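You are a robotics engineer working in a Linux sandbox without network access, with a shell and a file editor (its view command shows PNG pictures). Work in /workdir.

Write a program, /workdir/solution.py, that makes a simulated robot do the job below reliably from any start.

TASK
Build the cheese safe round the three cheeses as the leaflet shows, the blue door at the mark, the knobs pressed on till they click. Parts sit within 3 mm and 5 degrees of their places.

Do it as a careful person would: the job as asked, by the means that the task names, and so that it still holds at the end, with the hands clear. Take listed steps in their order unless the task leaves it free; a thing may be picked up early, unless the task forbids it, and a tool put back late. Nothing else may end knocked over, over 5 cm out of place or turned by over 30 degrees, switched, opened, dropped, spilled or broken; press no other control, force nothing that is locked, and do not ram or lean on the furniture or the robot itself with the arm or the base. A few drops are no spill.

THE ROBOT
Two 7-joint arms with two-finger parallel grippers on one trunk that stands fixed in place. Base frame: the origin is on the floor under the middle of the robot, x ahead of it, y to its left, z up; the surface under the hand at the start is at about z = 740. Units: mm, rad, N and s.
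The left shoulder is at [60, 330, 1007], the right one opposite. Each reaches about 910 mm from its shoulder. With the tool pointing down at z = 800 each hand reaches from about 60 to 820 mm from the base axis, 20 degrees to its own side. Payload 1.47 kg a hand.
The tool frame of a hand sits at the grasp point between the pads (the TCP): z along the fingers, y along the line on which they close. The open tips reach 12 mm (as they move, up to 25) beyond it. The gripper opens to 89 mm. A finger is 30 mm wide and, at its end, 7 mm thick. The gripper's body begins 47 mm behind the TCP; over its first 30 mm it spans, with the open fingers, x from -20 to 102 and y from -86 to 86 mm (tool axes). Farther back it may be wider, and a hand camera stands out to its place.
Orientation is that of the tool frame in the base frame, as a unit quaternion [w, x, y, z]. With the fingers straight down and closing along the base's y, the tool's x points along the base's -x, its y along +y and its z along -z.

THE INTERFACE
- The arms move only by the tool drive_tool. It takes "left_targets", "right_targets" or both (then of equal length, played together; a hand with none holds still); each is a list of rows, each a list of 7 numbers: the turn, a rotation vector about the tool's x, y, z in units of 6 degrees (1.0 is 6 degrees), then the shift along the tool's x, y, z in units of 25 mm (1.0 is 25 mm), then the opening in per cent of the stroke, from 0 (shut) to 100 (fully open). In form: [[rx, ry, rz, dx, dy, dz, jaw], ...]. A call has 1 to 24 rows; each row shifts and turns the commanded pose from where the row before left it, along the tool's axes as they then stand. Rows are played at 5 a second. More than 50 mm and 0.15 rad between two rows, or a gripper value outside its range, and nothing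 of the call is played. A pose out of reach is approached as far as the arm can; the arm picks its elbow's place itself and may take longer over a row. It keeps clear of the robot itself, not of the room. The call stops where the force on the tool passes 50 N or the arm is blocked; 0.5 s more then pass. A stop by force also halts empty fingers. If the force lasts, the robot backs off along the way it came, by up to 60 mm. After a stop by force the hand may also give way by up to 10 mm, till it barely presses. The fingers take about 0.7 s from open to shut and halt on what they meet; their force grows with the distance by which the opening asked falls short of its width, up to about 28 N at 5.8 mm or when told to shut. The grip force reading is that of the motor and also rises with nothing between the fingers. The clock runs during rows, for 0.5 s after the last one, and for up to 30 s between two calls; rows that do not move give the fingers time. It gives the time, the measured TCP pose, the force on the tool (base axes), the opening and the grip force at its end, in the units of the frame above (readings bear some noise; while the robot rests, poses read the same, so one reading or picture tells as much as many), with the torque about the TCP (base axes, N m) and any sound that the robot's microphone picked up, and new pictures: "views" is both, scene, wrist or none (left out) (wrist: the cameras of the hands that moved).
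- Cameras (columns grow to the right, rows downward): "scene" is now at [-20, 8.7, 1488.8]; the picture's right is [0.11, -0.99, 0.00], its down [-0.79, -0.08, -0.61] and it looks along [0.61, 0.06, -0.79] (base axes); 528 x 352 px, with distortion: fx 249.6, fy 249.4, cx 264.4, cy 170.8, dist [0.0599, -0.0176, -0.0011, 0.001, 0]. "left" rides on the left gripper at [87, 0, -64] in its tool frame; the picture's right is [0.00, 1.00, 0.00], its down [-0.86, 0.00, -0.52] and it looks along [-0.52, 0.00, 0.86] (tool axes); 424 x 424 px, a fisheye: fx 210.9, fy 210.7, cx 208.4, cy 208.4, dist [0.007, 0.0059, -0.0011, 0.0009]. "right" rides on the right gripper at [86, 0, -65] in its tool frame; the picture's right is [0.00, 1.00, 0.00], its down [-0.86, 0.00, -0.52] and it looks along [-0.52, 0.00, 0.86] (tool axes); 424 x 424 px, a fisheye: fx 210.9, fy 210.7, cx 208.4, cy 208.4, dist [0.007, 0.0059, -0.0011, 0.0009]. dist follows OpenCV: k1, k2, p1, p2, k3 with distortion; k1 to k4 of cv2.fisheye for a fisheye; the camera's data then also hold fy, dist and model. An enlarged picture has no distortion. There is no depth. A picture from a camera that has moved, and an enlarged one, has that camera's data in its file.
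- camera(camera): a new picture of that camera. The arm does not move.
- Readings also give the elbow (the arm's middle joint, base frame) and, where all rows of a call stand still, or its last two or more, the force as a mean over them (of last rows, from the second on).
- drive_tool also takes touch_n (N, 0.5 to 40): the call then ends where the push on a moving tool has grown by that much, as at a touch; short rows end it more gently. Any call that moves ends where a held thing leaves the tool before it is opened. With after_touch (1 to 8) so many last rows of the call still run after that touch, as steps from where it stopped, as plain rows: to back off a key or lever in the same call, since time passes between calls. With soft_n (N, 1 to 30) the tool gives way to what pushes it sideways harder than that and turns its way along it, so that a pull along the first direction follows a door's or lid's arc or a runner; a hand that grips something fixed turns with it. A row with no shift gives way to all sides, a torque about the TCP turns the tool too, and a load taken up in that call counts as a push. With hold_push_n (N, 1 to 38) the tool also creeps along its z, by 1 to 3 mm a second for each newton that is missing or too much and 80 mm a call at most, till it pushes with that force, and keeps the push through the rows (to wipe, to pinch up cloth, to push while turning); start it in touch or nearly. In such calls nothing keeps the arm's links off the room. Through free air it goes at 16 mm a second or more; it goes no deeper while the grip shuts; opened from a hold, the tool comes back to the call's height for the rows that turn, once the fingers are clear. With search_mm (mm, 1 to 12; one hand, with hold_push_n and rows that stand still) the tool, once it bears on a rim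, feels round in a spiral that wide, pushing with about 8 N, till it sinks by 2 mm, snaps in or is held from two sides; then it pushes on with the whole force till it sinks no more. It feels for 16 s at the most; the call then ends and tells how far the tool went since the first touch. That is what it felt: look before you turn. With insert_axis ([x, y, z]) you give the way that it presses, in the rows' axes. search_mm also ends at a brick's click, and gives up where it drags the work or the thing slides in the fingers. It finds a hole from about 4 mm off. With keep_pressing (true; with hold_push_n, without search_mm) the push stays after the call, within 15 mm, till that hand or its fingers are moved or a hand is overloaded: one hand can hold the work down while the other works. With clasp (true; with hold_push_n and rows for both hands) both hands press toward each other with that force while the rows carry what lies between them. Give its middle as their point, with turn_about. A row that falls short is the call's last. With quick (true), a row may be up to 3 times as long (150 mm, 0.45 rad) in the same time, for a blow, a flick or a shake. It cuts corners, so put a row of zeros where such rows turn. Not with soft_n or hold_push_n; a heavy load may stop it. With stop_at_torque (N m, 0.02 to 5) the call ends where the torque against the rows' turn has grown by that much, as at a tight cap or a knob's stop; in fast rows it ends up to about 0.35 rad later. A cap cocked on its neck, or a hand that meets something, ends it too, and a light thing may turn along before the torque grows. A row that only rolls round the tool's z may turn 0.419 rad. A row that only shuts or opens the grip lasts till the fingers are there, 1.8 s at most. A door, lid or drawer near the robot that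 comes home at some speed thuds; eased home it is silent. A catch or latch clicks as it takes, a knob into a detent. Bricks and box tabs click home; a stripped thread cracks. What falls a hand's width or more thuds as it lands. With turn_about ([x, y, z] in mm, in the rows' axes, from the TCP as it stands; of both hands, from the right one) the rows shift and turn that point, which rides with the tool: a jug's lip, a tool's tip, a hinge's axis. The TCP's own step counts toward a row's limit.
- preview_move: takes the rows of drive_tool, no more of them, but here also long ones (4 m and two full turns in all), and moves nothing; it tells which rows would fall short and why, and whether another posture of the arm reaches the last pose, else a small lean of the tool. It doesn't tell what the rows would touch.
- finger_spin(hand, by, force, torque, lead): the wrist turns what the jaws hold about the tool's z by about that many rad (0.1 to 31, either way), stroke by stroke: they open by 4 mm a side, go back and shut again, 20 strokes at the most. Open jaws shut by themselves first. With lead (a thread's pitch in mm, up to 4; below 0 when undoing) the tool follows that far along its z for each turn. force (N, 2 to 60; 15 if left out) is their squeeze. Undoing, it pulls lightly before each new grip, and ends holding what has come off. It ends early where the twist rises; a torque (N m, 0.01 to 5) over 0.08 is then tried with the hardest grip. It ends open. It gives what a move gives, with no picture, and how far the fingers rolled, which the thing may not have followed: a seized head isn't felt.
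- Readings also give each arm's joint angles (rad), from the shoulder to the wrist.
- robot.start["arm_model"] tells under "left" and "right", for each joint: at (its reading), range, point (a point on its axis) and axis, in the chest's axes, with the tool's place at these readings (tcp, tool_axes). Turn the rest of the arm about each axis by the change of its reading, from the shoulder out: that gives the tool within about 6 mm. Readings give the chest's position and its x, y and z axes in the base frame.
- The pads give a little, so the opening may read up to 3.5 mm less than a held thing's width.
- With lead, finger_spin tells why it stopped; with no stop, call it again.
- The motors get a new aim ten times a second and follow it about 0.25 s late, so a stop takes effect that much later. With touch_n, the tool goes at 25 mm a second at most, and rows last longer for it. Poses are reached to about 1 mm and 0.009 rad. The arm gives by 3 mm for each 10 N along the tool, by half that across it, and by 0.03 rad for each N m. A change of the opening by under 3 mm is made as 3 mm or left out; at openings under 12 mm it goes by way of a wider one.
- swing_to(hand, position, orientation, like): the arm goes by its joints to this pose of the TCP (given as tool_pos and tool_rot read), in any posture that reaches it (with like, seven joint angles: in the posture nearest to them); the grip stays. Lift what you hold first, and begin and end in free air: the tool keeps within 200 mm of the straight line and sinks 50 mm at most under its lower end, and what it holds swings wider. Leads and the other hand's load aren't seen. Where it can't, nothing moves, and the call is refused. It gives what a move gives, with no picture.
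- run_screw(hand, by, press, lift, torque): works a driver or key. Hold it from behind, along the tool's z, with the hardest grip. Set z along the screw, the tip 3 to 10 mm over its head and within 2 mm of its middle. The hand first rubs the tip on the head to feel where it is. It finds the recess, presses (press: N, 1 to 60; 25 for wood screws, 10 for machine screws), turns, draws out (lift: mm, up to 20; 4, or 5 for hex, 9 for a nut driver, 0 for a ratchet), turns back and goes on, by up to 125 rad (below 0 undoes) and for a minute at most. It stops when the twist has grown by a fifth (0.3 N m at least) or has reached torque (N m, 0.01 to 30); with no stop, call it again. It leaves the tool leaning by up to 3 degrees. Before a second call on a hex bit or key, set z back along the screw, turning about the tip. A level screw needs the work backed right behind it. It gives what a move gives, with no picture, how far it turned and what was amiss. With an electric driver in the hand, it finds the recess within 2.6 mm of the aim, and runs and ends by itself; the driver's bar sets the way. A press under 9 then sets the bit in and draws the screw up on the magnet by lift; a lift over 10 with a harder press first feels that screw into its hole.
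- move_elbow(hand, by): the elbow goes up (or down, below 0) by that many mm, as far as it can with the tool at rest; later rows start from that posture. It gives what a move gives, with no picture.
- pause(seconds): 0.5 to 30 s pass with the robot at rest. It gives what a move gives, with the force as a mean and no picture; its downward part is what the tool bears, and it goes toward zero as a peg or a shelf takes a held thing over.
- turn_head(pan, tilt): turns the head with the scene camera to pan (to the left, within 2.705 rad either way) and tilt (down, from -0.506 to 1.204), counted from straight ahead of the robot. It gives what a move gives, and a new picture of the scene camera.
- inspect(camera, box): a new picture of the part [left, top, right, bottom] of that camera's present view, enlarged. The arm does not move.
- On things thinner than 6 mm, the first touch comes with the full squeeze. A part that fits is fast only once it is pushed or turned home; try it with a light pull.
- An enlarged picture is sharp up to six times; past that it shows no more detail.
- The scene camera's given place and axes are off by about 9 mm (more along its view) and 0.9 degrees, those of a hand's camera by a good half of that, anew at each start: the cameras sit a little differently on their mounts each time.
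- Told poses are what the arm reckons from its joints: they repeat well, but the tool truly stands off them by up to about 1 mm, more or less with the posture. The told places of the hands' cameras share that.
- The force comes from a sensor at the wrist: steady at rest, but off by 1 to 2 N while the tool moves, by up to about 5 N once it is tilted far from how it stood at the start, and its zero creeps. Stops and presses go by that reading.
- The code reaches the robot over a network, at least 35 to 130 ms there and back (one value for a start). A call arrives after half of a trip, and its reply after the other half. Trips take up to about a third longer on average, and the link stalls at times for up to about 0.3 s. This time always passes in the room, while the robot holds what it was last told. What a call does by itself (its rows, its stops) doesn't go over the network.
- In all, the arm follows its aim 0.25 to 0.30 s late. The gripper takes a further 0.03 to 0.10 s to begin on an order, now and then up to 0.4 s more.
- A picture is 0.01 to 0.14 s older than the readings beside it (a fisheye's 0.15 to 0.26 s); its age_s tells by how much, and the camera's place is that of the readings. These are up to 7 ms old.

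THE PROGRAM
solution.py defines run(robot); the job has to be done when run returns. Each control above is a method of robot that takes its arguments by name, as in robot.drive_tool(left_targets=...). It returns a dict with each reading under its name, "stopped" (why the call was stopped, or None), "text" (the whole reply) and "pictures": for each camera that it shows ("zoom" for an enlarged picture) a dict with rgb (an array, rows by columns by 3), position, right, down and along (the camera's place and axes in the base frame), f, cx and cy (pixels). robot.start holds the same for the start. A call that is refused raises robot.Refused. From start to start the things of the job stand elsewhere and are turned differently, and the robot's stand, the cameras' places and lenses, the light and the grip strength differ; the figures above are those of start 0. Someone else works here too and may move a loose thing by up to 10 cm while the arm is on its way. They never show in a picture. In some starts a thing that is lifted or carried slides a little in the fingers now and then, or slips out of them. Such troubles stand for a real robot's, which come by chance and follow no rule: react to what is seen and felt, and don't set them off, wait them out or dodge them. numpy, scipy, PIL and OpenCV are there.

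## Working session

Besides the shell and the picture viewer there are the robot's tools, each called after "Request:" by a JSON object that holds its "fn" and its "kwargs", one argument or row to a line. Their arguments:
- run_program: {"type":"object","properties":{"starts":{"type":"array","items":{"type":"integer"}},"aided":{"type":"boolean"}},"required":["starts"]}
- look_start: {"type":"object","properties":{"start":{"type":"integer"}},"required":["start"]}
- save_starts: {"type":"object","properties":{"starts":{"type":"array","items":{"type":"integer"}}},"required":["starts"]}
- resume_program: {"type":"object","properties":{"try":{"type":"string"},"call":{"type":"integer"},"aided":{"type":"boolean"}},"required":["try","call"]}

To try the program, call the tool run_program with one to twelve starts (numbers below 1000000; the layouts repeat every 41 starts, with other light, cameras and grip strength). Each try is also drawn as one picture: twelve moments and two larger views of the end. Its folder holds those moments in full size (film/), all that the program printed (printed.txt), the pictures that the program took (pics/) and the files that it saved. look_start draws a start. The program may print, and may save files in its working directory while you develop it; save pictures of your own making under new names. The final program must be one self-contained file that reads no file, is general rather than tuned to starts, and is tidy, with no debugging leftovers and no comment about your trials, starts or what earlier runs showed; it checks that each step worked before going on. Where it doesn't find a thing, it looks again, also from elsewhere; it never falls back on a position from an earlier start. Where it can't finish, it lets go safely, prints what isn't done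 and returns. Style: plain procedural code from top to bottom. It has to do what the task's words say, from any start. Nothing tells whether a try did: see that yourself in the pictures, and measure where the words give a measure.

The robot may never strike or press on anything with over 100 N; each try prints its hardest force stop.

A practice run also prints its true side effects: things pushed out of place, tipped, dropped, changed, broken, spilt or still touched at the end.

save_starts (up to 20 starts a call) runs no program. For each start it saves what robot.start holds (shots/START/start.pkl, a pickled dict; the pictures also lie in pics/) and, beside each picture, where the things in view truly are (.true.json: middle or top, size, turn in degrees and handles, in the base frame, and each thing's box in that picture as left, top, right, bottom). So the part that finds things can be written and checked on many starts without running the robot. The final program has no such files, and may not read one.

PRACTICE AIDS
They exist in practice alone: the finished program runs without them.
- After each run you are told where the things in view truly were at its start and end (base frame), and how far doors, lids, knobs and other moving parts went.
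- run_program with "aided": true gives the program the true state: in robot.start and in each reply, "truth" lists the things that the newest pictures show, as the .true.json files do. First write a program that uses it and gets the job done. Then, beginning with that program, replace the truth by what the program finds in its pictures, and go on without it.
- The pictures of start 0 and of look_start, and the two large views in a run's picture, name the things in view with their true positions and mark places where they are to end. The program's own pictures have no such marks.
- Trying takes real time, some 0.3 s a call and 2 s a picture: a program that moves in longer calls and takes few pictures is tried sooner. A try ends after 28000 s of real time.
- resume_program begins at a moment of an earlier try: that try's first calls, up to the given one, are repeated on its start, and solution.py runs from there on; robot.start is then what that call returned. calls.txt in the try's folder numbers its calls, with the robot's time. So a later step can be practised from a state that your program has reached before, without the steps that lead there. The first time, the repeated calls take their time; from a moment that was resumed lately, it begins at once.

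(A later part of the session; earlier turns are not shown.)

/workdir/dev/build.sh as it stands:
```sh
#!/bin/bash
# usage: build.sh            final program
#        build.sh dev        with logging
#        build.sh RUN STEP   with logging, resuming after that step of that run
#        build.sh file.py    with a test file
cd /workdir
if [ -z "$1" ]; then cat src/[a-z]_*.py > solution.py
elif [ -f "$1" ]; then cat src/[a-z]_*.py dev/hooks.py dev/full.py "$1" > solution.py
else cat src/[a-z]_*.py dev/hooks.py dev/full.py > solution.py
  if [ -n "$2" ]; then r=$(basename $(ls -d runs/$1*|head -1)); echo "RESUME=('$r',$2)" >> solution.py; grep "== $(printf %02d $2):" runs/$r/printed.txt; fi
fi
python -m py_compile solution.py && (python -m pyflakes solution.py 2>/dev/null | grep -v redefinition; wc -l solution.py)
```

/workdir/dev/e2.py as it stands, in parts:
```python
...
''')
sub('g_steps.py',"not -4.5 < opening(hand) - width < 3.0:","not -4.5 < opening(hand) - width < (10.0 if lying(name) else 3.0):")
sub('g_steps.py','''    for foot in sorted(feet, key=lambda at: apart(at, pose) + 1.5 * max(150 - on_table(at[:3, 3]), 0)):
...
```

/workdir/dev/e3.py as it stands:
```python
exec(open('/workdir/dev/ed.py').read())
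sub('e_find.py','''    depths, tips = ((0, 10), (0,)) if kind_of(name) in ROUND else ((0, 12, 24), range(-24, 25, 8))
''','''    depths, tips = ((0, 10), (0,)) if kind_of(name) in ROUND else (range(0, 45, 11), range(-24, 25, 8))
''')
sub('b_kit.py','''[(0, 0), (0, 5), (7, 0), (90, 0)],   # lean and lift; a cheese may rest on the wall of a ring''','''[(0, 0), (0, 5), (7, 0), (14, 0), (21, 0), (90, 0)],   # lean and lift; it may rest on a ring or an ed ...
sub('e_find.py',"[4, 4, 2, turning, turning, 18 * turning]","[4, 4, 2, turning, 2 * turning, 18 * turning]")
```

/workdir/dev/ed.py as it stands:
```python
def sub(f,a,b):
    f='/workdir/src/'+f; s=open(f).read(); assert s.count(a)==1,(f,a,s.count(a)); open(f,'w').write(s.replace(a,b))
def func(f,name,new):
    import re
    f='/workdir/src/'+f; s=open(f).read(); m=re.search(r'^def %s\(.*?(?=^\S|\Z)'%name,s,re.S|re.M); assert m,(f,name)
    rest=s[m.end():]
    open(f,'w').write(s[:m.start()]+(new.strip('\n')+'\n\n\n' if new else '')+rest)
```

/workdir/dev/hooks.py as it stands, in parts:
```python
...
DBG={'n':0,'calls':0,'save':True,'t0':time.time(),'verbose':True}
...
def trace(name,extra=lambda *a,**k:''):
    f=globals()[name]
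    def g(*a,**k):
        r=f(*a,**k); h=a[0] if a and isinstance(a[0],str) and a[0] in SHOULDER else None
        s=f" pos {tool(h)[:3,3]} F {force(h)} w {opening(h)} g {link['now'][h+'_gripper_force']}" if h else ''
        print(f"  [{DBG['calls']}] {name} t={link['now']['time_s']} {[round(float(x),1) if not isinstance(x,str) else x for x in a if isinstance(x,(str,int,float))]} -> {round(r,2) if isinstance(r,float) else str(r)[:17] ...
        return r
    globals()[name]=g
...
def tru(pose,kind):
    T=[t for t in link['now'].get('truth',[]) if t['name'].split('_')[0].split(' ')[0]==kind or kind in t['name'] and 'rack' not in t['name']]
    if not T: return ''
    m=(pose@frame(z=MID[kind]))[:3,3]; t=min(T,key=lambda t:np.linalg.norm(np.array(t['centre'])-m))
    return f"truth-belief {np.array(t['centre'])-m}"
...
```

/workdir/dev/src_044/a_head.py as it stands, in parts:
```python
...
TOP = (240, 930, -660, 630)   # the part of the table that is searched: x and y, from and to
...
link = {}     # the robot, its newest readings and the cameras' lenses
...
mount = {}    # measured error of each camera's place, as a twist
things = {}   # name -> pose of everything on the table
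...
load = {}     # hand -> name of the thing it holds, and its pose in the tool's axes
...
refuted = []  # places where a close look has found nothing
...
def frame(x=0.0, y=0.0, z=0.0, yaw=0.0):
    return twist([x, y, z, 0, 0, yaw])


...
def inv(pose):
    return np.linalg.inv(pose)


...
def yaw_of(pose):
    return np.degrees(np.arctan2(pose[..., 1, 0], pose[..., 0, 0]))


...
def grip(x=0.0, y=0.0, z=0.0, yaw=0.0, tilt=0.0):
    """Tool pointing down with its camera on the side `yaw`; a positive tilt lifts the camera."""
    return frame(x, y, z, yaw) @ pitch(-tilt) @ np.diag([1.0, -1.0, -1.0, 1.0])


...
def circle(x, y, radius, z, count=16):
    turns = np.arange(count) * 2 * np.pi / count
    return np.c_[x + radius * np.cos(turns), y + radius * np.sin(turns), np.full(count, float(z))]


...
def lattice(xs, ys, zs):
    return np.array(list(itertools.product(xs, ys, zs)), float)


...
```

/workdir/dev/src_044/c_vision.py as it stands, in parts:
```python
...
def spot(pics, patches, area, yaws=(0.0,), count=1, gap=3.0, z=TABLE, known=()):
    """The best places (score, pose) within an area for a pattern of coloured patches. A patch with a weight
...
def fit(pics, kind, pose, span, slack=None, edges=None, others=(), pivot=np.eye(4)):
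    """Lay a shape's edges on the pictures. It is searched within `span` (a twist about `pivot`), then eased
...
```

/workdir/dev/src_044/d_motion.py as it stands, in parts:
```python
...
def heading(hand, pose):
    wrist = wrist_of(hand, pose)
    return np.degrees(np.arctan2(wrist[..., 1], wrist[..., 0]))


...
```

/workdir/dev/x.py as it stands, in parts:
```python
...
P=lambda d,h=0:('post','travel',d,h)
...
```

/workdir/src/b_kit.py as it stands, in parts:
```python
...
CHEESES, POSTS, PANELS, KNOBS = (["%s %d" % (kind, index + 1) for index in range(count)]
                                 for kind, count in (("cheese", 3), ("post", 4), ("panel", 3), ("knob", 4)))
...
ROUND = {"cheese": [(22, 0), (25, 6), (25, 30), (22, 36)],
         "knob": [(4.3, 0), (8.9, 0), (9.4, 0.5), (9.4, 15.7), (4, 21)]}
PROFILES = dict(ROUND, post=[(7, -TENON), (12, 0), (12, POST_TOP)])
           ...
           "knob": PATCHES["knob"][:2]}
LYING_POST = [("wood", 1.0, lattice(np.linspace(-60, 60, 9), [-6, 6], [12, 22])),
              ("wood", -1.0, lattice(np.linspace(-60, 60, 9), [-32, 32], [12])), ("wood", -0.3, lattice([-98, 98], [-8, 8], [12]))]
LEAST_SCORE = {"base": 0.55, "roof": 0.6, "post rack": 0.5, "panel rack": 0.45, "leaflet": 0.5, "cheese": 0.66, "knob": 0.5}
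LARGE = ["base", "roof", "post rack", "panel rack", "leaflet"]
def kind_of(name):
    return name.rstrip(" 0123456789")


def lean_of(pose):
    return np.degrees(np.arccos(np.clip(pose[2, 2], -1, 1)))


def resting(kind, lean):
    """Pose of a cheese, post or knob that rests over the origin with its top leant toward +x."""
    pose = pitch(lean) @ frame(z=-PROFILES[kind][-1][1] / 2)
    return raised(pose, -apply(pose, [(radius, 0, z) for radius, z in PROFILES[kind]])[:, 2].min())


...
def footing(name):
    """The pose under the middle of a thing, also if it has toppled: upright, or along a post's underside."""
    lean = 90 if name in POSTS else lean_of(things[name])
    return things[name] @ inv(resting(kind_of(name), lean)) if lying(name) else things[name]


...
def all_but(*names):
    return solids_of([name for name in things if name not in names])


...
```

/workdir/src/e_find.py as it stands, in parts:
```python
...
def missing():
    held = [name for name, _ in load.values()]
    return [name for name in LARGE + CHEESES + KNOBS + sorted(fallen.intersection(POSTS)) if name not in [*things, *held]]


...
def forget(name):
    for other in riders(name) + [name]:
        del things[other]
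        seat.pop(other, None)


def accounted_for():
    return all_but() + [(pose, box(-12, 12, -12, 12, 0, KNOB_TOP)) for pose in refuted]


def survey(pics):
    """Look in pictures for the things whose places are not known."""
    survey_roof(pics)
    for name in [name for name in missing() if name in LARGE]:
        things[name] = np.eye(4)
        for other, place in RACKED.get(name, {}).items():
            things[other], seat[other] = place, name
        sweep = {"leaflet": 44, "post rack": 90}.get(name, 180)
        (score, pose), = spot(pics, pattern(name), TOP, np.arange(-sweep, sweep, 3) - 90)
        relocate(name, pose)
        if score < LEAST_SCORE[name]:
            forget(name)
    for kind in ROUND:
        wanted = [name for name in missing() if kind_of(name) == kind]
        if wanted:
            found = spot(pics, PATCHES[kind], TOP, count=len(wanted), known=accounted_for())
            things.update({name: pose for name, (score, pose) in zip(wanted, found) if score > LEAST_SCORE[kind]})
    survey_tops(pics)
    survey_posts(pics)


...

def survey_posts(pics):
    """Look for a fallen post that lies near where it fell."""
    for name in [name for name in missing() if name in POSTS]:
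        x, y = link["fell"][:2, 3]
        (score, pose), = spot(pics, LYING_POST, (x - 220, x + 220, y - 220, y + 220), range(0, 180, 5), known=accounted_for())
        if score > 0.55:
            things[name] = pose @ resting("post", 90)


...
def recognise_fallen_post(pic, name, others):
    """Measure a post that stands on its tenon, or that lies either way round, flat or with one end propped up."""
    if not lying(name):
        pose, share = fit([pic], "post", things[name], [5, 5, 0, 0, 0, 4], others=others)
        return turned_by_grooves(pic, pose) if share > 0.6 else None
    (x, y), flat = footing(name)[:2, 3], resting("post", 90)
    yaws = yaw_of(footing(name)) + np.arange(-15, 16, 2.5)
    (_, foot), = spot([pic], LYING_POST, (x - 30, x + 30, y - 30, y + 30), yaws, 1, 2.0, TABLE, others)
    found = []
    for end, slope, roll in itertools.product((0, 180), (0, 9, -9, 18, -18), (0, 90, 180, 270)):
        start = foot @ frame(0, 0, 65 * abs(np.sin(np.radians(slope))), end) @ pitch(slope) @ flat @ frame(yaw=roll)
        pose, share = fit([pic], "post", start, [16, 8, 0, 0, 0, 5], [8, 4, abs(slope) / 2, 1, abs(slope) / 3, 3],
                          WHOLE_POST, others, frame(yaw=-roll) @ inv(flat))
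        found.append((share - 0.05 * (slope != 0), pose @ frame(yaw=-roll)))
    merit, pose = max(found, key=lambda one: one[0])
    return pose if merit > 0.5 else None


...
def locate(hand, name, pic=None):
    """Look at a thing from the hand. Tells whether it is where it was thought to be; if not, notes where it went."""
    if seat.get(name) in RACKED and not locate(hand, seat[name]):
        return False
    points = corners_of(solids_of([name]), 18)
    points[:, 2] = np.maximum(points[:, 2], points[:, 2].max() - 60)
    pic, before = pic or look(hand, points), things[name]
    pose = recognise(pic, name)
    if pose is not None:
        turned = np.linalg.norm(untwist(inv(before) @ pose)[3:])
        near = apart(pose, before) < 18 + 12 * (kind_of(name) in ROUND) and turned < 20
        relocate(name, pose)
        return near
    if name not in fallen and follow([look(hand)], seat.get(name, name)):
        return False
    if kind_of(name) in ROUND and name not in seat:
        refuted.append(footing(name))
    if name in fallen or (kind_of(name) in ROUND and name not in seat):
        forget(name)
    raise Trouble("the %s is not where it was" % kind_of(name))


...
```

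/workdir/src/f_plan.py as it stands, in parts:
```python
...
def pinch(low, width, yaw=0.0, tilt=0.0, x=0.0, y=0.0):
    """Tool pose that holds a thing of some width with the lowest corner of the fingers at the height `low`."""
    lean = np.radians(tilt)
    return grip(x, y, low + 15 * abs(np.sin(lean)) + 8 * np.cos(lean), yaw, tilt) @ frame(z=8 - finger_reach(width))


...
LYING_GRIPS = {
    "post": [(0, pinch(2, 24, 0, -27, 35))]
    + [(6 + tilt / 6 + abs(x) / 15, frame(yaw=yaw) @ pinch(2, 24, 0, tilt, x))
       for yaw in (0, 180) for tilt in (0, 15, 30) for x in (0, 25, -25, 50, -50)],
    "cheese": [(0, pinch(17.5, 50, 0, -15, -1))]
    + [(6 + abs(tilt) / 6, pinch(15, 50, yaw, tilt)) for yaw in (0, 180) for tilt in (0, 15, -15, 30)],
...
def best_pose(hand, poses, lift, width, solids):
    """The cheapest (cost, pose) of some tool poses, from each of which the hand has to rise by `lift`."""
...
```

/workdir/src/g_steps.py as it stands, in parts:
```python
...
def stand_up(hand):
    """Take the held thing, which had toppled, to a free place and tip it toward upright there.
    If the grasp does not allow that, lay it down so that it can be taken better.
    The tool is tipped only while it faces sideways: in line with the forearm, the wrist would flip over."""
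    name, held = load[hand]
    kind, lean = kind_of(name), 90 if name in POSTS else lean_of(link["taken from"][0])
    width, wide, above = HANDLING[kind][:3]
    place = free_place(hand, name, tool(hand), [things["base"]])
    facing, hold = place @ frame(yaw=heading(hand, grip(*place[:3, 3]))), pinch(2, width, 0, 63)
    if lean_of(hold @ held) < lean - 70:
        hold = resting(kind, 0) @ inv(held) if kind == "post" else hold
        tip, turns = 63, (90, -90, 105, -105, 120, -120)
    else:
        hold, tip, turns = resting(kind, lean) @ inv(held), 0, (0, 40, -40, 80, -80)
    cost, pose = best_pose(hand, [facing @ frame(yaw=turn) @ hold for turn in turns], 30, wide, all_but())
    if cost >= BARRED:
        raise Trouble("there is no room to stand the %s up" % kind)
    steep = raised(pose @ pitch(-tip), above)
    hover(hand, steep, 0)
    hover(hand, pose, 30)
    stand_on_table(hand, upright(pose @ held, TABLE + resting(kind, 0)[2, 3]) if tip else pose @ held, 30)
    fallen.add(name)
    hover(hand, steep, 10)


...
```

```bash
cd /workdir; cat > /tmp/e4.py <<'E'
import sys; sys.path.insert(0,'dev')
from ed import *
func('e_find.py','survey_posts','''def survey_posts(pics):
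    """Look for a fallen post. From afar it looks much the same lying or standing, so both are tried in turn."""
    for name in [name for name in missing() if name in POSTS]:
        lean = 0 if len(refuted) % 2 else 90
        (score, pose), = spot(pics, FALLEN_POST[lean], TOP, range(0, 2 * lean + 1, 5), known=accounted_for())
        if score > 0.55:
            things[name] = pose @ resting("post", lean)
''')
sub('b_kit.py','''LYING_POST = [("wood", 1.0, lattice(np.linspace(-60, 60, 9), [-6, 6], [12, 22])),
              ("wood", -1.0, lattice(np.linspace(-60, 60, 9), [-32, 32], [12])), ("wood", -0.3, lattice([-98, 98], [-8, 8], [12]))]
''','''FALLEN_POST = {90: [("wood", 1.0, lattice(np.linspace(-60, 60, 9), [-6, 6], [12, 22])),
                    ("wood", -1.0, lattice(np.linspace(-60, 60, 9), [-32, 32], [12])),
                    ("wood", -0.3, lattice([-98, 98], [-8, 8], [12]))],
               0: [("wood", 1.0, lattice([-7, 7], [-7, 7], [18, 60, 100, 144])), ("wood", -1.0, circle(0, 0, 28, 0))]}
''')
sub('e_find.py','spot([pic], LYING_POST,','spot([pic], FALLEN_POST[90],')
sub('e_find.py','''        pose, share = fit([pic], "post", things[name], [5, 5, 0, 0, 0, 4], others=others)
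''','''        pose, share = max((fit([pic], "post", things[name] @ frame(yaw=turn), [14, 14, 0, 0, 0, 9], others=others)
                           for turn in range(-45, 45, 15)), key=lambda one: one[1])
''')
sub('e_find.py','''    if kind_of(name) in ROUND and name not in seat:
        refuted.append(footing(name))
    if name in fallen or (kind_of(name) in ROUND and name not in seat):
        forget(name)
''','''    if kind_of(name) in PROFILES and name not in seat:
        refuted.append(footing(name))
        forget(name)
    elif name in fallen:
        forget(name)
''')
sub('g_steps.py','''    facing, hold = place @ frame(yaw=heading(hand, grip(*place[:3, 3]))), pinch(2, width, 0, 63)
    if lean_of(hold @ held) < lean - 70:
        hold = resting(kind, 0) @ inv(held) if kind == "post" else hold
        tip, turns = 63, (90, -90, 105, -105, 120, -120)
    else:
        hold, tip, turns = resting(kind, lean) @ inv(held), 0, (0, 40, -40, 80, -80)
''','''    facing, hold = place @ frame(yaw=heading(hand, grip(*place[:3, 3]))), pinch(2, width, 0, 63)
    if lean_of(hold @ held) < lean - 70:
        hold = resting(kind, 0) @ inv(held) if kind == "post" else hold
        tip, turns = 63, (90, -90, 105, -105, 120, -120)
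    else:
        hold, tip = resting(kind, lean) @ inv(held), 0
        turns = sorted(range(-160, 180, 20), key=lambda turn: best_pose(
            hand, [facing @ frame(yaw=turn) @ LYING_GRIPS[kind][0][1]], above, wide, all_but())[0])[:6]
''')
E
python /tmp/e4.py; cat > /tmp/t.py <<'E'
import sys; sys.argv=sys.argv[:1]
exec(open('/workdir/dev/off.py').read())
for r,tr in (('046_start3',(476,138)),('046_start2',(682,209)),('046_start30',(504,-309))):
    f=sorted(glob.glob(f'/workdir/runs/{r}/survey*.pkl'))[-1]
    st=pickle.load(open(sorted(glob.glob(f'/workdir/runs/{r}/state_*.pkl'))[-1],'rb')); mount.update(st['mount']); things.clear(); things.update(st['things']); link.update(st['link'])
    pics=[dict(p,soft=cv2.GaussianBlur(np.asarray(p["rgb"], np.float32), (0, 0), 0.7)) for p in pickle.load(open(f,'rb'))]
    del things['post 1']
    for lean in (90,0):
        t=time.time(); (sc,p),=spot(pics, FALLEN_POST[lean], TOP, range(0, 2 * lean + 1, 5), known=accounted_for()); print(r,tr,lean,round(sc,2),p[:2,3],yaw_of(p),round(time.time()-t,1))
E
python /tmp/t.py
```

```text
046_start3 (476, 138) 90 0.79 [537. 162.] 14.999999999999998 2.3
046_start3 (476, 138) 0 0.63 [492. 150.] 0.0 2.8
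046_start2 (682, 209) 90 0.74 [735. 231.] 14.999999999999998 2.3
046_start2 (682, 209) 0 0.53 [621. 183.] 0.0 2.7
046_start30 (504, -309) 90 0.81 [ 504. -303.] 105.00000000000001 2.3
046_start30 (504, -309) 0 0.4 [426. 219.] 0.0 2.7
```

```bash
cd /workdir; cat > /tmp/e4.py <<'E'
import sys; sys.path.insert(0,'dev')
from ed import *
sub('b_kit.py','''[18, 60, 100, 144])), ("wood", -1.0, circle(0, 0, 28, 0))]}''','''[20, 80, 144])),
                   ("wood", -1.0, lattice([0], [-28, 28], [20, 80, 144])),
                   ("wood", -1.0, np.vstack([lattice([-14], [-6, 6], [0]), lattice([18], [-6, 6], [160])]))]}''')
sub('e_find.py','range(0, 2 * lean + 1, 5)','TURNS')
E
python /tmp/e4.py; sed -i 's/range(0, 2 \* lean + 1, 5)/TURNS/' /tmp/t.py; python /tmp/t.py
```

```text
046_start3 (476, 138) 90 0.78 [537. 162.] 16.0 2.4
046_start3 (476, 138) 0 0.78 [483. 147.] 20.0 3.9
046_start2 (682, 209) 90 0.74 [741. 234.] 16.0 2.3
046_start2 (682, 209) 0 0.75 [684. 216.] 16.0 4.1
046_start30 (504, -309) 90 0.82 [ 504. -306.] -72.0 2.4
046_start30 (504, -309) 0 0.41 [ 507. -261.] -160.0 4.0
```

```bash
cd /workdir
cat > dev/x_inj.py <<'E'
K=lambda w,d,h:('knob',w,d,h); R=lambda w,d,h=0:('roof',w,d,h); C=lambda w,d,h=0:('cheese',w,d,h); P=lambda d,h=0:('post','travel',d,h)
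PLANS={1:[C('travel',90),K('travel',400,150),K('travel',30,150)],
 2:[P(280),P(150),K('settle',9,0),K('travel',400,190)],
 3:[P(240),K('travel',8,150),K('travel',60,150)],
 5:[C('travel',50),K('travel',400,100),K('lower',9,0)],
 10:[P(60),K('travel',45,150),K('travel',400,190)],
 16:[C('travel',120),K('travel',400,190),K('travel',20,150)],
 18:[C('travel',200),K('travel',400,190),K('travel',8,150)],
 19:[K('travel',70,150),K('settle',9,0),K('travel',400,190)],
 4:[C('travel',25)],7:[K('travel',150,0)],9:[C('travel',300)],11:[K('travel',100,100)]}
_rf=recognise_fallen_post
def recognise_fallen_post(pic,name,others):
    global fit
    f,fit=fit,_fit
    pickle.dump(({k:v for k,v in pic.items() if k not in('soft','colours')},name,others,dict(things),dict(mount)),open(f"lie{DBG['calls']:03d}.pkl",'wb'))
    try: r=_rf(pic,name,others)
    finally: fit=f
    print('@@ fallen post',DBG['calls'],None if r is None else (r[:3,3].round(1),r[:3,2].round(2),tru(r,'post')))
    return r
trace('stand_up',lambda h:str(np.array(link['now'][h+'_joint angles'])))
E
cat dev/inject.py dev/x_inj.py > dev/x.py; dev/build.sh dev/x.py; rm -rf dev/src_048; cp -r src dev/src_048
```

```text
2112 solution.py
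```

Request:
{"fn": "run_program", "kwargs": {
  "starts": [1,2,3,5,10,57,59,19,45,48,50,52],
  "aided": true
}}

```text
start 1: the program ran to its end; ended at 937 s after 614 calls; force stops 0; side effects: none; picture: runs/048_start1/film.png
truly, at the start (base frame, mm): cheese safe base middle [583.0, 57.0, 757.0], turned -172.0 degrees; small round cheese middle [394.0, -62.0, 758.0], turned -5.0 degrees; small round cheese middle [481.0, -224.0, 758.0], turned -90.0 degrees; small round cheese middle [423.0, -344.0, 758.0], turned 95.0 degrees; grooved post middle [360.0, 379.0, 831.0], turned -89.0 degrees; grooved post middle [361.0, 319.0, 831.0], turned -89.0 degrees; grooved post middle [362.0, 259.0, 831.0], turned 91.0 degrees; grooved post middle [363.0, 199.0, 831.0], turned 1.0 degrees; gauze panel middle [479.0, 353.0, 810.0], turned -99.0 degrees; gauze panel middle [520.0, 346.0, 810.0], turned -99.0 degrees; gauze panel middle [562.0, 340.0, 810.0], turned -99.0 degrees; sliding door panel middle [605.0, 333.0, 829.0], turned -99.0 degrees; cheese safe roof middle [711.0, -273.0, 757.0], turned 153.0 degrees; post knob middle [352.0, 24.0, 750.0], turned 150.0 degrees; post knob middle [390.0, 124.0, 750.0], turned 153.0 degrees; post knob middle [412.0, 36.0, 750.0], turned -169.0 degrees
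truly, at the end (base frame, mm): cheese safe base middle [548.0, 91.0, 757.0], turned -172.0 degrees; small round cheese middle [553.0, 61.0, 788.0], turned 3.0 degrees; small round cheese middle [581.0, 128.0, 788.0], turned -81.0 degrees; small round cheese middle [509.0, 117.0, 788.0], turned 58.0 degrees; grooved post middle [639.0, 23.0, 837.0], turned 98.0 degrees; grooved post middle [616.0, 182.0, 837.0], turned -172.0 degrees; grooved post middle [457.0, 159.0, 837.0], turned -80.0 degrees; grooved post middle [480.0, 0.0, 837.0], turned 8.0 degrees; gauze panel middle [628.0, 102.0, 834.0], turned -82.0 degrees; gauze panel middle [560.0, 12.0, 834.0], turned 8.0 degrees; gauze panel middle [469.0, 79.0, 834.0], turned -82.0 degrees; sliding door panel middle [537.0, 171.0, 853.0], turned 8.0 degrees; cheese safe roof middle [548.0, 91.0, 917.0], turned -172.0 degrees; post knob middle [620.0, 186.0, 921.0], turned 159.0 degrees; post knob middle [477.0, -4.0, 921.0], turned 146.0 degrees; post knob middle [453.0, 163.0, 921.0], turned -177.0 degrees
...........................................................................................................................................................................................................................................................................................................................................................................
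.......................................................................................................................................................................................................................................................................................................................................................................................................................................................................................................................................................................................................................................................................................................................................................................................................................................................................................................................................................................................................................................
.......................................................................................................................................................................................................................................................................................................................................................................................................................................................................................................................................................................................................................................................................................................................................................................................................................................................................................................................................................................................................................................
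== end 936.5 real 1853 fitted 16 troubles [(79, 'the cheese slipped out of the fingers'), (446, 'the knob slipped out of the fingers')]

start 2: the program ran to its end; ended at 393 s after 242 calls; force stops 0; side effects: none; picture: runs/048_start2/film.png
truly, at the start (base frame, mm): cheese safe base middle [628.0, 94.0, 757.0], turned -178.0 degrees; small round cheese middle [408.0, -80.0, 758.0], turned -62.0 degrees; small round cheese middle [470.0, -286.0, 758.0], turned -104.0 degrees; small round cheese middle [420.0, -363.0, 758.0], turned -95.0 degrees; grooved post middle [420.0, 466.0, 831.0], turned -76.0 degrees; grooved post middle [434.0, 408.0, 831.0], turned -76.0 degrees; grooved post middle [449.0, 350.0, 831.0], turned 104.0 degrees; grooved post middle [464.0, 292.0, 831.0], turned 14.0 degrees; gauze panel middle [582.0, 393.0, 810.0], turned -82.0 degrees; gauze panel middle [623.0, 398.0, 810.0], turned -82.0 degrees; gauze panel middle [665.0, 403.0, 810.0], turned -82.0 degrees; sliding door panel middle [709.0, 409.0, 829.0], turned -82.0 degrees; cheese safe roof middle [710.0, -252.0, 757.0], turned 111.0 degrees; post knob middle [412.0, 147.0, 750.0], turned -53.0 degrees; post knob middle [396.0, 82.0, 750.0], turned -168.0 degrees; post knob middle [439.0, 15.0, 750.0], turned 175.0 degrees
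truly, at the end (base frame, mm): cheese safe base middle [521.0, 130.0, 757.0], turned -164.0 degrees; small round cheese middle [530.0, 100.0, 788.0], turned -62.0 degrees; small round cheese middle [548.0, 170.0, 788.0], turned -103.0 degrees; small round cheese middle [478.0, 151.0, 788.0], turned -139.0 degrees; grooved post middle [482.0, 435.0, 752.0], turned -162.0 degrees; grooved post middle [435.0, 408.0, 831.0], turned -76.0 degrees; grooved post middle [449.0, 350.0, 831.0], turned 104.0 degrees; grooved post middle [464.0, 292.0, 831.0], turned 14.0 degrees; gauze panel middle [585.0, 393.0, 810.0], turned -82.0 degrees; gauze panel middle [624.0, 398.0, 810.0], turned -82.0 degrees; gauze panel middle [665.0, 403.0, 810.0], turned -82.0 degrees; sliding door panel middle [709.0, 409.0, 829.0], turned -82.0 degrees; cheese safe roof middle [710.0, -252.0, 757.0], turned 111.0 degrees; post knob middle [455.0, -182.0, 750.0], turned -52.0 degrees; post knob middle [539.0, -337.0, 750.0], turned 160.0 degrees; post knob middle [492.0, -110.0, 750.0], turned 159.0 degrees
....................................
.......................................................................................................................................................................................................................................................................................................................................................................................................................................................................................................................................................................................................................................................................................................................................................................................................................................................................................................................................................................................................................................
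.......................................................................................................................................................................................................................................................................................................................................................................................................................................................................................................................................................................................................................................................................................................................................................................................................................................................................................................................................................................................................................................
== end 392.8 real 834 fitted 3 troubles [(160, 'the post slipped out of the fingers'), (177, 'no hand can take a post to its place'), (186, 'no hand can take a post to its place'), (195, 'no hand can take a post to its place'), (204, 'no hand can take a post to its place'), (213, 'no hand can take a post to its place'), (222, 'no hand can take a post to its place'), (231, 'no hand can take a post to its place'), (240, 'no hand can take a post to its place')]

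start 3: the program ran to its end; ended at 1095 s after 661 calls; force stops 0; side effects: none; picture: runs/048_start3/film.png
truly, at the start (base frame, mm): cheese safe base middle [575.0, 0.0, 757.0], turned -98.0 degrees; small round cheese middle [338.0, -63.0, 758.0], turned 132.0 degrees; small round cheese middle [496.0, -181.0, 758.0], turned -66.0 degrees; small round cheese middle [475.0, -303.0, 758.0], turned -97.0 degrees; grooved post middle [376.0, 482.0, 831.0], turned -94.0 degrees; grooved post middle [373.0, 422.0, 831.0], turned -94.0 degrees; grooved post middle [369.0, 362.0, 831.0], turned 86.0 degrees; grooved post middle [365.0, 302.0, 831.0], turned -4.0 degrees; gauze panel middle [501.0, 294.0, 810.0], turned -101.0 degrees; gauze panel middle [543.0, 286.0, 810.0], turned -101.0 degrees; gauze panel middle [584.0, 278.0, 810.0], turned -101.0 degrees; sliding door panel middle [627.0, 269.0, 829.0], turned -101.0 degrees; cheese safe roof middle [671.0, -317.0, 757.0], turned -171.0 degrees; post knob middle [375.0, 197.0, 750.0], turned -95.0 degrees; post knob middle [304.0, 239.0, 750.0], turned 43.0 degrees; post knob middle [394.0, 80.0, 750.0], turned 121.0 degrees
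truly, at the end (base frame, mm): cheese safe base middle [489.0, -10.0, 757.0], turned -98.0 degrees; small round cheese middle [452.0, -42.0, 788.0], turned 139.0 degrees; small round cheese middle [521.0, -15.0, 788.0], turned -75.0 degrees; small round cheese middle [463.0, 30.0, 788.0], turned -2.0 degrees; grooved post middle [557.0, -101.0, 838.0], turned 81.0 degrees; grooved post middle [422.0, 80.0, 838.0], turned -98.0 degrees; grooved post middle [398.0, -78.0, 838.0], turned -8.0 degrees; gauze panel middle [569.0, -22.0, 834.0], turned -98.0 degrees; gauze panel middle [478.0, -89.0, 834.0], turned -8.0 degrees; gauze panel middle [501.0, 69.0, 834.0], turned 171.0 degrees; sliding door panel middle [410.0, 0.0, 853.0], turned -99.0 degrees; cheese safe roof middle [489.0, -11.0, 917.0], turned -98.0 degrees; post knob middle [560.0, -106.0, 921.0], turned -102.0 degrees; post knob middle [394.0, -82.0, 921.0], turned 49.0 degrees; post knob middle [418.0, 85.0, 921.0], turned 127.0 degrees; post knob middle [585.0, 61.0, 921.0], turned 86.0 degrees
....................................................................................................................................................................................................................................................................................................
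.......................................................................................................................................................................................................................................................................................................................................................................................................................................................................................................................................................................................................................................................................................................................................................................................................................................................................................................................................................................................................................................
.......................................................................................................................................................................................................................................................................................................................................................................................................................................................................................................................................................................................................................................................................................................................................................................................................................................................................................................................................................................................................................................
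== end 1095.4 real 2077 fitted 16 troubles [(159, 'the post slipped out of the fingers'), (178, 'the post is not where it was'), (193, 'the post is not where it was'), (206, 'the post is not where it was')]

start 5: the program ran to its end; ended at 1034 s after 677 calls; force stops 0; side effects: none; picture: runs/048_start5/film.png
truly, at the start (base frame, mm): cheese safe base middle [559.0, -30.0, 757.0], turned -178.0 degrees; small round cheese middle [420.0, -273.0, 758.0], turned -138.0 degrees; small round cheese middle [424.0, -412.0, 758.0], turned 21.0 degrees; small round cheese middle [518.0, -554.0, 758.0], turned -160.0 degrees; grooved post middle [411.0, 326.0, 831.0], turned -86.0 degrees; grooved post middle [416.0, 266.0, 831.0], turned -86.0 degrees; grooved post middle [420.0, 206.0, 831.0], turned 94.0 degrees; grooved post middle [425.0, 146.0, 831.0], turned 4.0 degrees; gauze panel middle [515.0, 234.0, 810.0], turned -75.0 degrees; gauze panel middle [556.0, 245.0, 810.0], turned -75.0 degrees; gauze panel middle [596.0, 256.0, 810.0], turned -75.0 degrees; sliding door panel middle [639.0, 268.0, 829.0], turned -75.0 degrees; cheese safe roof middle [623.0, -331.0, 757.0], turned -120.0 degrees; post knob middle [415.0, 63.0, 750.0], turned 110.0 degrees; post knob middle [402.0, -3.0, 750.0], turned 61.0 degrees; post knob middle [363.0, -59.0, 750.0], turned 174.0 degrees
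truly, at the end (base frame, mm): cheese safe base middle [480.0, -29.0, 757.0], turned -180.0 degrees; small round cheese middle [482.0, -61.0, 788.0], turned -141.0 degrees; small round cheese middle [445.0, 2.0, 788.0], turned 170.0 degrees; grooved post middle [559.0, 51.0, 837.0], turned -180.0 degrees; grooved post middle [399.0, 50.0, 837.0], turned -90.0 degrees; grooved post middle [400.0, -110.0, 837.0], turned 1.0 degrees; grooved post middle [560.0, -109.0, 837.0], turned 90.0 degrees; gauze panel middle [560.0, -29.0, 834.0], turned -89.0 degrees; gauze panel middle [480.0, -109.0, 834.0], turned 0.0 degrees; gauze panel middle [400.0, -31.0, 834.0], turned -89.0 degrees; sliding door panel middle [478.0, 51.0, 853.0], turned -179.0 degrees; cheese safe roof middle [479.0, -29.0, 917.0], turned -180.0 degrees; post knob middle [395.0, 54.0, 921.0], turned 112.0 degrees; post knob middle [396.0, -114.0, 921.0], turned 48.0 degrees; post knob middle [564.0, -113.0, 921.0], turned 146.0 degrees; post knob middle [563.0, 55.0, 921.0], turned -120.0 degrees
.........................................................................................................................................................................................................................................................................................................................................................................
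.......................................................................................................................................................................................................................................................................................................................................................................................................................................................................................................................................................................................................................................................................................................................................................................................................................................................................................................................................................................................................................................
.......................................................................................................................................................................................................................................................................................................................................................................................................................................................................................................................................................................................................................................................................................................................................................................................................................................................................................................................................................................................................................................
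== end 1034.3 real 1917 fitted 16 troubles [(107, 'the cheese slipped out of the fingers'), (488, 'the knob slipped out of the fingers')]

start 10: the program ran to its end; ended at 1598 s after 930 calls; force stops 0; side effects: cs knob on the floor; picture: runs/048_start10/film.png
truly, at the start (base frame, mm): cheese safe base middle [512.0, 94.0, 757.0], turned 88.0 degrees; small round cheese middle [308.0, -222.0, 758.0], turned -11.0 degrees; small round cheese middle [329.0, -385.0, 758.0], turned 94.0 degrees; small round cheese middle [439.0, -381.0, 758.0], turned 130.0 degrees; grooved post middle [400.0, 484.0, 831.0], turned -105.0 degrees; grooved post middle [384.0, 426.0, 831.0], turned -105.0 degrees; grooved post middle [368.0, 368.0, 831.0], turned 75.0 degrees; grooved post middle [353.0, 310.0, 831.0], turned -15.0 degrees; gauze panel middle [517.0, 355.0, 810.0], turned -77.0 degrees; gauze panel middle [558.0, 365.0, 810.0], turned -77.0 degrees; gauze panel middle [599.0, 375.0, 810.0], turned -77.0 degrees; sliding door panel middle [642.0, 385.0, 829.0], turned -77.0 degrees; cheese safe roof middle [481.0, -212.0, 757.0], turned -87.0 degrees; post knob middle [336.0, 81.0, 750.0], turned -175.0 degrees; post knob middle [373.0, 174.0, 750.0], turned -82.0 degrees; post knob middle [296.0, 1.0, 750.0], turned 175.0 degrees
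truly, at the end (base frame, mm): cheese safe base middle [512.0, 94.0, 757.0], turned 88.0 degrees; small round cheese middle [543.0, 57.0, 788.0], turned -13.0 degrees; small round cheese middle [481.0, 95.0, 788.0], turned 76.0 degrees; grooved post middle [589.0, 11.0, 837.0], turned 88.0 degrees; grooved post middle [595.0, 171.0, 838.0], turned 179.0 degrees; grooved post middle [434.0, 177.0, 837.0], turned -92.0 degrees; grooved post middle [429.0, 17.0, 838.0], turned -2.0 degrees; gauze panel middle [510.0, 14.0, 834.0], turned -2.0 degrees; gauze panel middle [432.0, 97.0, 834.0], turned -92.0 degrees; sliding door panel middle [640.0, 384.0, 829.0], turned -77.0 degrees; cheese safe roof middle [511.0, 94.0, 917.0], turned 88.0 degrees; post knob middle [599.0, 175.0, 921.0], turned -55.0 degrees; post knob middle [593.0, 7.0, 921.0], turned 170.0 degrees; post knob middle [425.0, 13.0, 921.0], turned 97.0 degrees; post holder middle [375.0, 397.0, 752.0], turned -105.0 degrees
.......................................................................................................................................................................................................................................................................................................................................................................................................................................................................................................................................................................................................................................................................................................................................................................................................................................................................................................................................................................................................
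.......................................................................................................................................................................................................................................................................................................................................................................................................................................................................................................................................................................................................................................................................................................................................................................................................................................................................................................................................................................................................................................
== end 1598.4 real 2859 fitted 14 troubles [(135, 'the post slipped out of the fingers'), (606, 'the knob slipped out of the fingers'), (661, 'the knob slipped out of the fingers'), (705, 'the knob slipped out of the fingers'), (731, 'the knob is not where it was'), (762, 'the knob is not where it was'), (789, 'the knob is not where it was'), (814, 'the knob is not where it was'), (849, 'the knob is not seen'), (878, 'the knob is not where it was'), (908, 'the knob is not where it was'), (928, 'the knob is not where it was')]

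start 57: the program ran to its end; ended at 828 s after 514 calls; force stops 0; side effects: none; picture: runs/048_start57/film.png
truly, at the start (base frame, mm): cheese safe base middle [500.0, 94.0, 757.0], turned 97.0 degrees; small round cheese middle [332.0, -165.0, 758.0], turned 150.0 degrees; small round cheese middle [331.0, -256.0, 758.0], turned 141.0 degrees; small round cheese middle [309.0, -364.0, 758.0], turned 10.0 degrees; grooved post middle [339.0, 459.0, 831.0], turned -83.0 degrees; grooved post middle [346.0, 399.0, 831.0], turned -83.0 degrees; grooved post middle [353.0, 340.0, 831.0], turned 97.0 degrees; grooved post middle [359.0, 280.0, 831.0], turned 7.0 degrees; gauze panel middle [470.0, 336.0, 810.0], turned -90.0 degrees; gauze panel middle [512.0, 337.0, 810.0], turned -90.0 degrees; gauze panel middle [554.0, 337.0, 810.0], turned -90.0 degrees; sliding door panel middle [598.0, 337.0, 829.0], turned -90.0 degrees; cheese safe roof middle [534.0, -233.0, 757.0], turned 90.0 degrees; post knob middle [354.0, 138.0, 750.0], turned -13.0 degrees; post knob middle [359.0, 92.0, 750.0], turned -86.0 degrees; post knob middle [280.0, -13.0, 750.0], turned -67.0 degrees
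truly, at the end (base frame, mm): cheese safe base middle [500.0, 94.0, 757.0], turned 97.0 degrees; small round cheese middle [528.0, 135.0, 788.0], turned -158.0 degrees; small round cheese middle [470.0, 90.0, 788.0], turned 118.0 degrees; small round cheese middle [537.0, 62.0, 788.0], turned 95.0 degrees; grooved post middle [589.0, 24.0, 837.0], turned 97.0 degrees; grooved post middle [571.0, 183.0, 837.0], turned -173.0 degrees; grooved post middle [412.0, 165.0, 837.0], turned -83.0 degrees; grooved post middle [430.0, 5.0, 837.0], turned 7.0 degrees; gauze panel middle [510.0, 15.0, 834.0], turned 7.0 degrees; gauze panel middle [491.0, 174.0, 834.0], turned -174.0 degrees; gauze panel middle [421.0, 85.0, 834.0], turned 97.0 degrees; sliding door panel middle [593.0, 337.0, 829.0], turned -90.0 degrees; cheese safe roof middle [500.0, 94.0, 917.0], turned 97.0 degrees; post knob middle [385.0, -129.0, 750.0], turned -28.0 degrees; post knob middle [335.0, -24.0, 750.0], turned -86.0 degrees; post knob middle [280.0, -13.0, 750.0], turned -67.0 degrees
...................................................................................................................................................................................................................................................................................................................................................................................................................................................................................................................................................................................................................................................................................................................................................................................................................................................................................................................................................................................................................................
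.......................................................................................................................................................................................................................................................................................................................................................................................................................................................................................................................................................................................................................................................................................................................................................................................................................................................................................................................................................................................................................................
== end 827.8 real 1555 fitted 11 troubles [(65, 'the cheese slipped out of the fingers'), (425, 'the knob is not where it was'), (446, 'the knob slipped out of the fingers'), (458, 'no hand can take a knob to its place'), (467, 'no hand can take a knob to its place'), (476, 'no hand can take a knob to its place'), (485, 'no hand can take a knob to its place'), (494, 'no hand can take a knob to its place'), (503, 'no hand can take a knob to its place'), (512, 'no hand can take a knob to its place')]

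start 59: the program ran to its end; ended at 1117 s after 656 calls; force stops 0; side effects: none; picture: runs/048_start59/film.png
truly, at the start (base frame, mm): cheese safe base middle [562.0, 57.0, 757.0], turned -79.0 degrees; small round cheese middle [407.0, -148.0, 758.0], turned -127.0 degrees; small round cheese middle [313.0, -302.0, 758.0], turned -173.0 degrees; small round cheese middle [427.0, -482.0, 758.0], turned -95.0 degrees; grooved post middle [365.0, 450.0, 831.0], turned -83.0 degrees; grooved post middle [372.0, 390.0, 831.0], turned -83.0 degrees; grooved post middle [379.0, 331.0, 831.0], turned 97.0 degrees; grooved post middle [386.0, 271.0, 831.0], turned 7.0 degrees; gauze panel middle [503.0, 301.0, 810.0], turned -65.0 degrees; gauze panel middle [541.0, 319.0, 810.0], turned -65.0 degrees; gauze panel middle [579.0, 336.0, 810.0], turned -65.0 degrees; sliding door panel middle [618.0, 355.0, 829.0], turned -65.0 degrees; cheese safe roof middle [628.0, -293.0, 757.0], turned 179.0 degrees; post knob middle [396.0, 194.0, 750.0], turned -61.0 degrees; post knob middle [390.0, 21.0, 750.0], turned 109.0 degrees; post knob middle [344.0, 47.0, 750.0], turned 4.0 degrees
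truly, at the end (base frame, mm): cheese safe base middle [540.0, 69.0, 757.0], turned -79.0 degrees; small round cheese middle [571.0, 76.0, 788.0], turned -119.0 degrees; small round cheese middle [517.0, 28.0, 788.0], turned -161.0 degrees; small round cheese middle [502.0, 99.0, 788.0], turned -129.0 degrees; grooved post middle [634.0, 7.0, 837.0], turned 100.0 degrees; grooved post middle [445.0, 132.0, 837.0], turned -79.0 degrees; grooved post middle [477.0, -25.0, 837.0], turned 11.0 degrees; gauze panel middle [618.0, 85.0, 834.0], turned -79.0 degrees; gauze panel middle [555.0, -9.0, 834.0], turned 11.0 degrees; sliding door panel middle [461.0, 53.0, 853.0], turned -79.0 degrees; cheese safe roof middle [540.0, 69.0, 917.0], turned -78.0 degrees; post knob middle [474.0, -30.0, 921.0], turned -100.0 degrees; post knob middle [441.0, 135.0, 921.0], turned 106.0 degrees; post knob middle [638.0, 3.0, 921.0], turned -121.0 degrees; post knob middle [606.0, 168.0, 921.0], turned -9.0 degrees; post holder middle [375.0, 361.0, 752.0], turned -83.0 degrees
..........................................................................................................................................................................................................................................................................................................................................................................
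.......................................................................................................................................................................................................................................................................................................................................................................................................................................................................................................................................................................................................................................................................................................................................................................................................................................................................................................................................................................................................................................
.......................................................................................................................................................................................................................................................................................................................................................................................................................................................................................................................................................................................................................................................................................................................................................................................................................................................................................................................................................................................................................................
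== end 1116.6 real 2111 fitted 16 troubles [(87, 'the cheese slipped out of the fingers'), (459, 'the knob slipped out of the fingers')]

start 19: the program ran to its end; ended at 1002 s after 649 calls; force stops 0; side effects: none; picture: runs/048_start19/film.png
truly, at the start (base frame, mm): cheese safe base middle [573.0, 10.0, 757.0], turned -6.0 degrees; small round cheese middle [315.0, -35.0, 758.0], turned -15.0 degrees; small round cheese middle [337.0, -150.0, 758.0], turned 76.0 degrees; small round cheese middle [365.0, -378.0, 758.0], turned 65.0 degrees; grooved post middle [340.0, 492.0, 831.0], turned -102.0 degrees; grooved post middle [328.0, 434.0, 831.0], turned -102.0 degrees; grooved post middle [315.0, 375.0, 831.0], turned 78.0 degrees; grooved post middle [303.0, 316.0, 831.0], turned -12.0 degrees; gauze panel middle [495.0, 262.0, 810.0], turned -93.0 degrees; gauze panel middle [537.0, 260.0, 810.0], turned -93.0 degrees; gauze panel middle [579.0, 257.0, 810.0], turned -93.0 degrees; sliding door panel middle [623.0, 255.0, 829.0], turned -93.0 degrees; cheese safe roof middle [567.0, -287.0, 757.0], turned 95.0 degrees; post knob middle [303.0, 93.0, 750.0], turned -79.0 degrees; post knob middle [364.0, 229.0, 750.0], turned 48.0 degrees; post knob middle [382.0, -17.0, 750.0], turned -107.0 degrees
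truly, at the end (base frame, mm): cheese safe base middle [509.0, 20.0, 757.0], turned -5.0 degrees; small round cheese middle [542.0, -15.0, 788.0], turned -21.0 degrees; small round cheese middle [471.0, -7.0, 788.0], turned 71.0 degrees; small round cheese middle [512.0, 52.0, 788.0], turned 120.0 degrees; grooved post middle [581.0, -67.0, 837.0], turned 85.0 degrees; grooved post middle [437.0, 108.0, 837.0], turned -95.0 degrees; grooved post middle [422.0, -52.0, 838.0], turned -6.0 degrees; gauze panel middle [589.0, 13.0, 834.0], turned -95.0 degrees; gauze panel middle [517.0, 100.0, 834.0], turned -6.0 degrees; gauze panel middle [430.0, 28.0, 834.0], turned -95.0 degrees; sliding door panel middle [502.0, -60.0, 853.0], turned 175.0 degrees; cheese safe roof middle [509.0, 20.0, 917.0], turned -6.0 degrees; post knob middle [601.0, 96.0, 921.0], turned -70.0 degrees; post knob middle [417.0, -56.0, 921.0], turned 39.0 degrees; post knob middle [585.0, -72.0, 921.0], turned -36.0 degrees; post knob middle [433.0, 112.0, 921.0], turned -17.0 degrees
.............................................................................................................................................................................................................................................................................................................................
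.......................................................................................................................................................................................................................................................................................................................................................................................................................................................................................................................................................................................................................................................................................................................................................................................................................................................................................................................................................................................................................................
.......................................................................................................................................................................................................................................................................................................................................................................................................................................................................................................................................................................................................................................................................................................................................................................................................................................................................................................................................................................................................................................
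== end 1001.8 real 1940 fitted 16 troubles [(441, 'the knob slipped out of the fingers'), (468, 'the knob slipped out of the fingers'), (489, 'the knob slipped out of the fingers')]

start 45: the program ran to its end; ended at 1309 s after 771 calls; force stops 0; side effects: none; picture: runs/048_start45/film.png
truly, at the start (base frame, mm): cheese safe base middle [710.0, 60.0, 757.0], turned -82.0 degrees; small round cheese middle [536.0, -163.0, 758.0], turned 112.0 degrees; small round cheese middle [550.0, -266.0, 758.0], turned 65.0 degrees; small round cheese middle [518.0, -412.0, 758.0], turned 3.0 degrees; grooved post middle [532.0, 328.0, 831.0], turned -92.0 degrees; grooved post middle [530.0, 268.0, 831.0], turned -92.0 degrees; grooved post middle [527.0, 208.0, 831.0], turned 88.0 degrees; grooved post middle [525.0, 148.0, 831.0], turned -2.0 degrees; gauze panel middle [662.0, 306.0, 810.0], turned -94.0 degrees; gauze panel middle [704.0, 303.0, 810.0], turned -94.0 degrees; gauze panel middle [746.0, 300.0, 810.0], turned -94.0 degrees; sliding door panel middle [790.0, 297.0, 829.0], turned -94.0 degrees; cheese safe roof middle [722.0, -242.0, 757.0], turned -10.0 degrees; post knob middle [507.0, 28.0, 750.0], turned 169.0 degrees; post knob middle [553.0, 42.0, 750.0], turned 58.0 degrees; post knob middle [518.0, -35.0, 750.0], turned 143.0 degrees
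truly, at the end (base frame, mm): cheese safe base middle [610.0, 0.0, 757.0], turned -75.0 degrees; small round cheese middle [642.0, 8.0, 788.0], turned 115.0 degrees; small round cheese middle [571.0, 27.0, 788.0], turned 34.0 degrees; small round cheese middle [590.0, -44.0, 788.0], turned 63.0 degrees; grooved post middle [511.0, 57.0, 838.0], turned -75.0 degrees; grooved post middle [553.0, -99.0, 838.0], turned 15.0 degrees; grooved post middle [708.0, -57.0, 838.0], turned 105.0 degrees; gauze panel middle [631.0, -78.0, 834.0], turned 15.0 degrees; gauze panel middle [688.0, 20.0, 834.0], turned 105.0 degrees; gauze panel middle [589.0, 77.0, 834.0], turned -165.0 degrees; sliding door panel middle [532.0, -22.0, 853.0], turned -75.0 degrees; cheese safe roof middle [609.0, 0.0, 917.0], turned -75.0 degrees; post knob middle [713.0, -60.0, 921.0], turned -28.0 degrees; post knob middle [550.0, -104.0, 921.0], turned 57.0 degrees; post knob middle [670.0, 103.0, 921.0], turned 141.0 degrees; post knob middle [506.0, 59.0, 921.0], turned 136.0 degrees
...................................................................................................................................................................................................
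.......................................................................................................................................................................................................................................................................................................................................................................................................................................................................................................................................................................................................................................................................................................................................................................................................................................................................................................................................................................................................................................
.......................................................................................................................................................................................................................................................................................................................................................................................................................................................................................................................................................................................................................................................................................................................................................................................................................................................................................................................................................................................................................................
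== end 1308.7 real 2291 fitted 16 troubles [(120, 'the cheese slipped out of the fingers'), (297, 'the left hand cannot bring the panel to its place'), (297, 'the left hand cannot bring the panel to its place'), (544, 'the knob slipped out of the fingers'), (572, 'the knob slipped out of the fingers')]

start 48: the program ran to its end; ended at 991 s after 612 calls; force stops 0; side effects: none; picture: runs/048_start48/film.png
truly, at the start (base frame, mm): cheese safe base middle [659.0, 78.0, 757.0], turned -139.0 degrees; small round cheese middle [432.0, -143.0, 758.0], turned 122.0 degrees; small round cheese middle [477.0, -235.0, 758.0], turned -80.0 degrees; small round cheese middle [448.0, -362.0, 758.0], turned -122.0 degrees; grooved post middle [550.0, 503.0, 831.0], turned -88.0 degrees; grooved post middle [552.0, 443.0, 831.0], turned -88.0 degrees; grooved post middle [553.0, 383.0, 831.0], turned 92.0 degrees; grooved post middle [555.0, 323.0, 831.0], turned 2.0 degrees; gauze panel middle [669.0, 356.0, 810.0], turned -97.0 degrees; gauze panel middle [711.0, 350.0, 810.0], turned -97.0 degrees; gauze panel middle [752.0, 345.0, 810.0], turned -97.0 degrees; sliding door panel middle [796.0, 339.0, 829.0], turned -97.0 degrees; cheese safe roof middle [666.0, -281.0, 757.0], turned 29.0 degrees; post knob middle [482.0, 95.0, 750.0], turned -178.0 degrees; post knob middle [463.0, 131.0, 750.0], turned 7.0 degrees; post knob middle [464.0, 50.0, 750.0], turned -134.0 degrees
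truly, at the end (base frame, mm): cheese safe base middle [539.0, 71.0, 757.0], turned -90.0 degrees; small round cheese middle [571.0, 72.0, 788.0], turned 123.0 degrees; small round cheese middle [508.0, 35.0, 788.0], turned -80.0 degrees; small round cheese middle [507.0, 108.0, 788.0], turned -47.0 degrees; grooved post middle [619.0, -9.0, 837.0], turned 90.0 degrees; grooved post middle [459.0, 151.0, 837.0], turned -90.0 degrees; grooved post middle [459.0, -10.0, 838.0], turned 0.0 degrees; gauze panel middle [619.0, 71.0, 834.0], turned -90.0 degrees; gauze panel middle [539.0, -9.0, 834.0], turned 0.0 degrees; gauze panel middle [539.0, 151.0, 834.0], turned 0.0 degrees; sliding door panel middle [459.0, 70.0, 853.0], turned -90.0 degrees; cheese safe roof middle [539.0, 70.0, 917.0], turned -90.0 degrees; post knob middle [623.0, -13.0, 921.0], turned -179.0 degrees; post knob middle [455.0, 155.0, 921.0], turned -9.0 degrees; post knob middle [455.0, -14.0, 921.0], turned -180.0 degrees; post knob middle [623.0, 155.0, 921.0], turned 36.0 degrees
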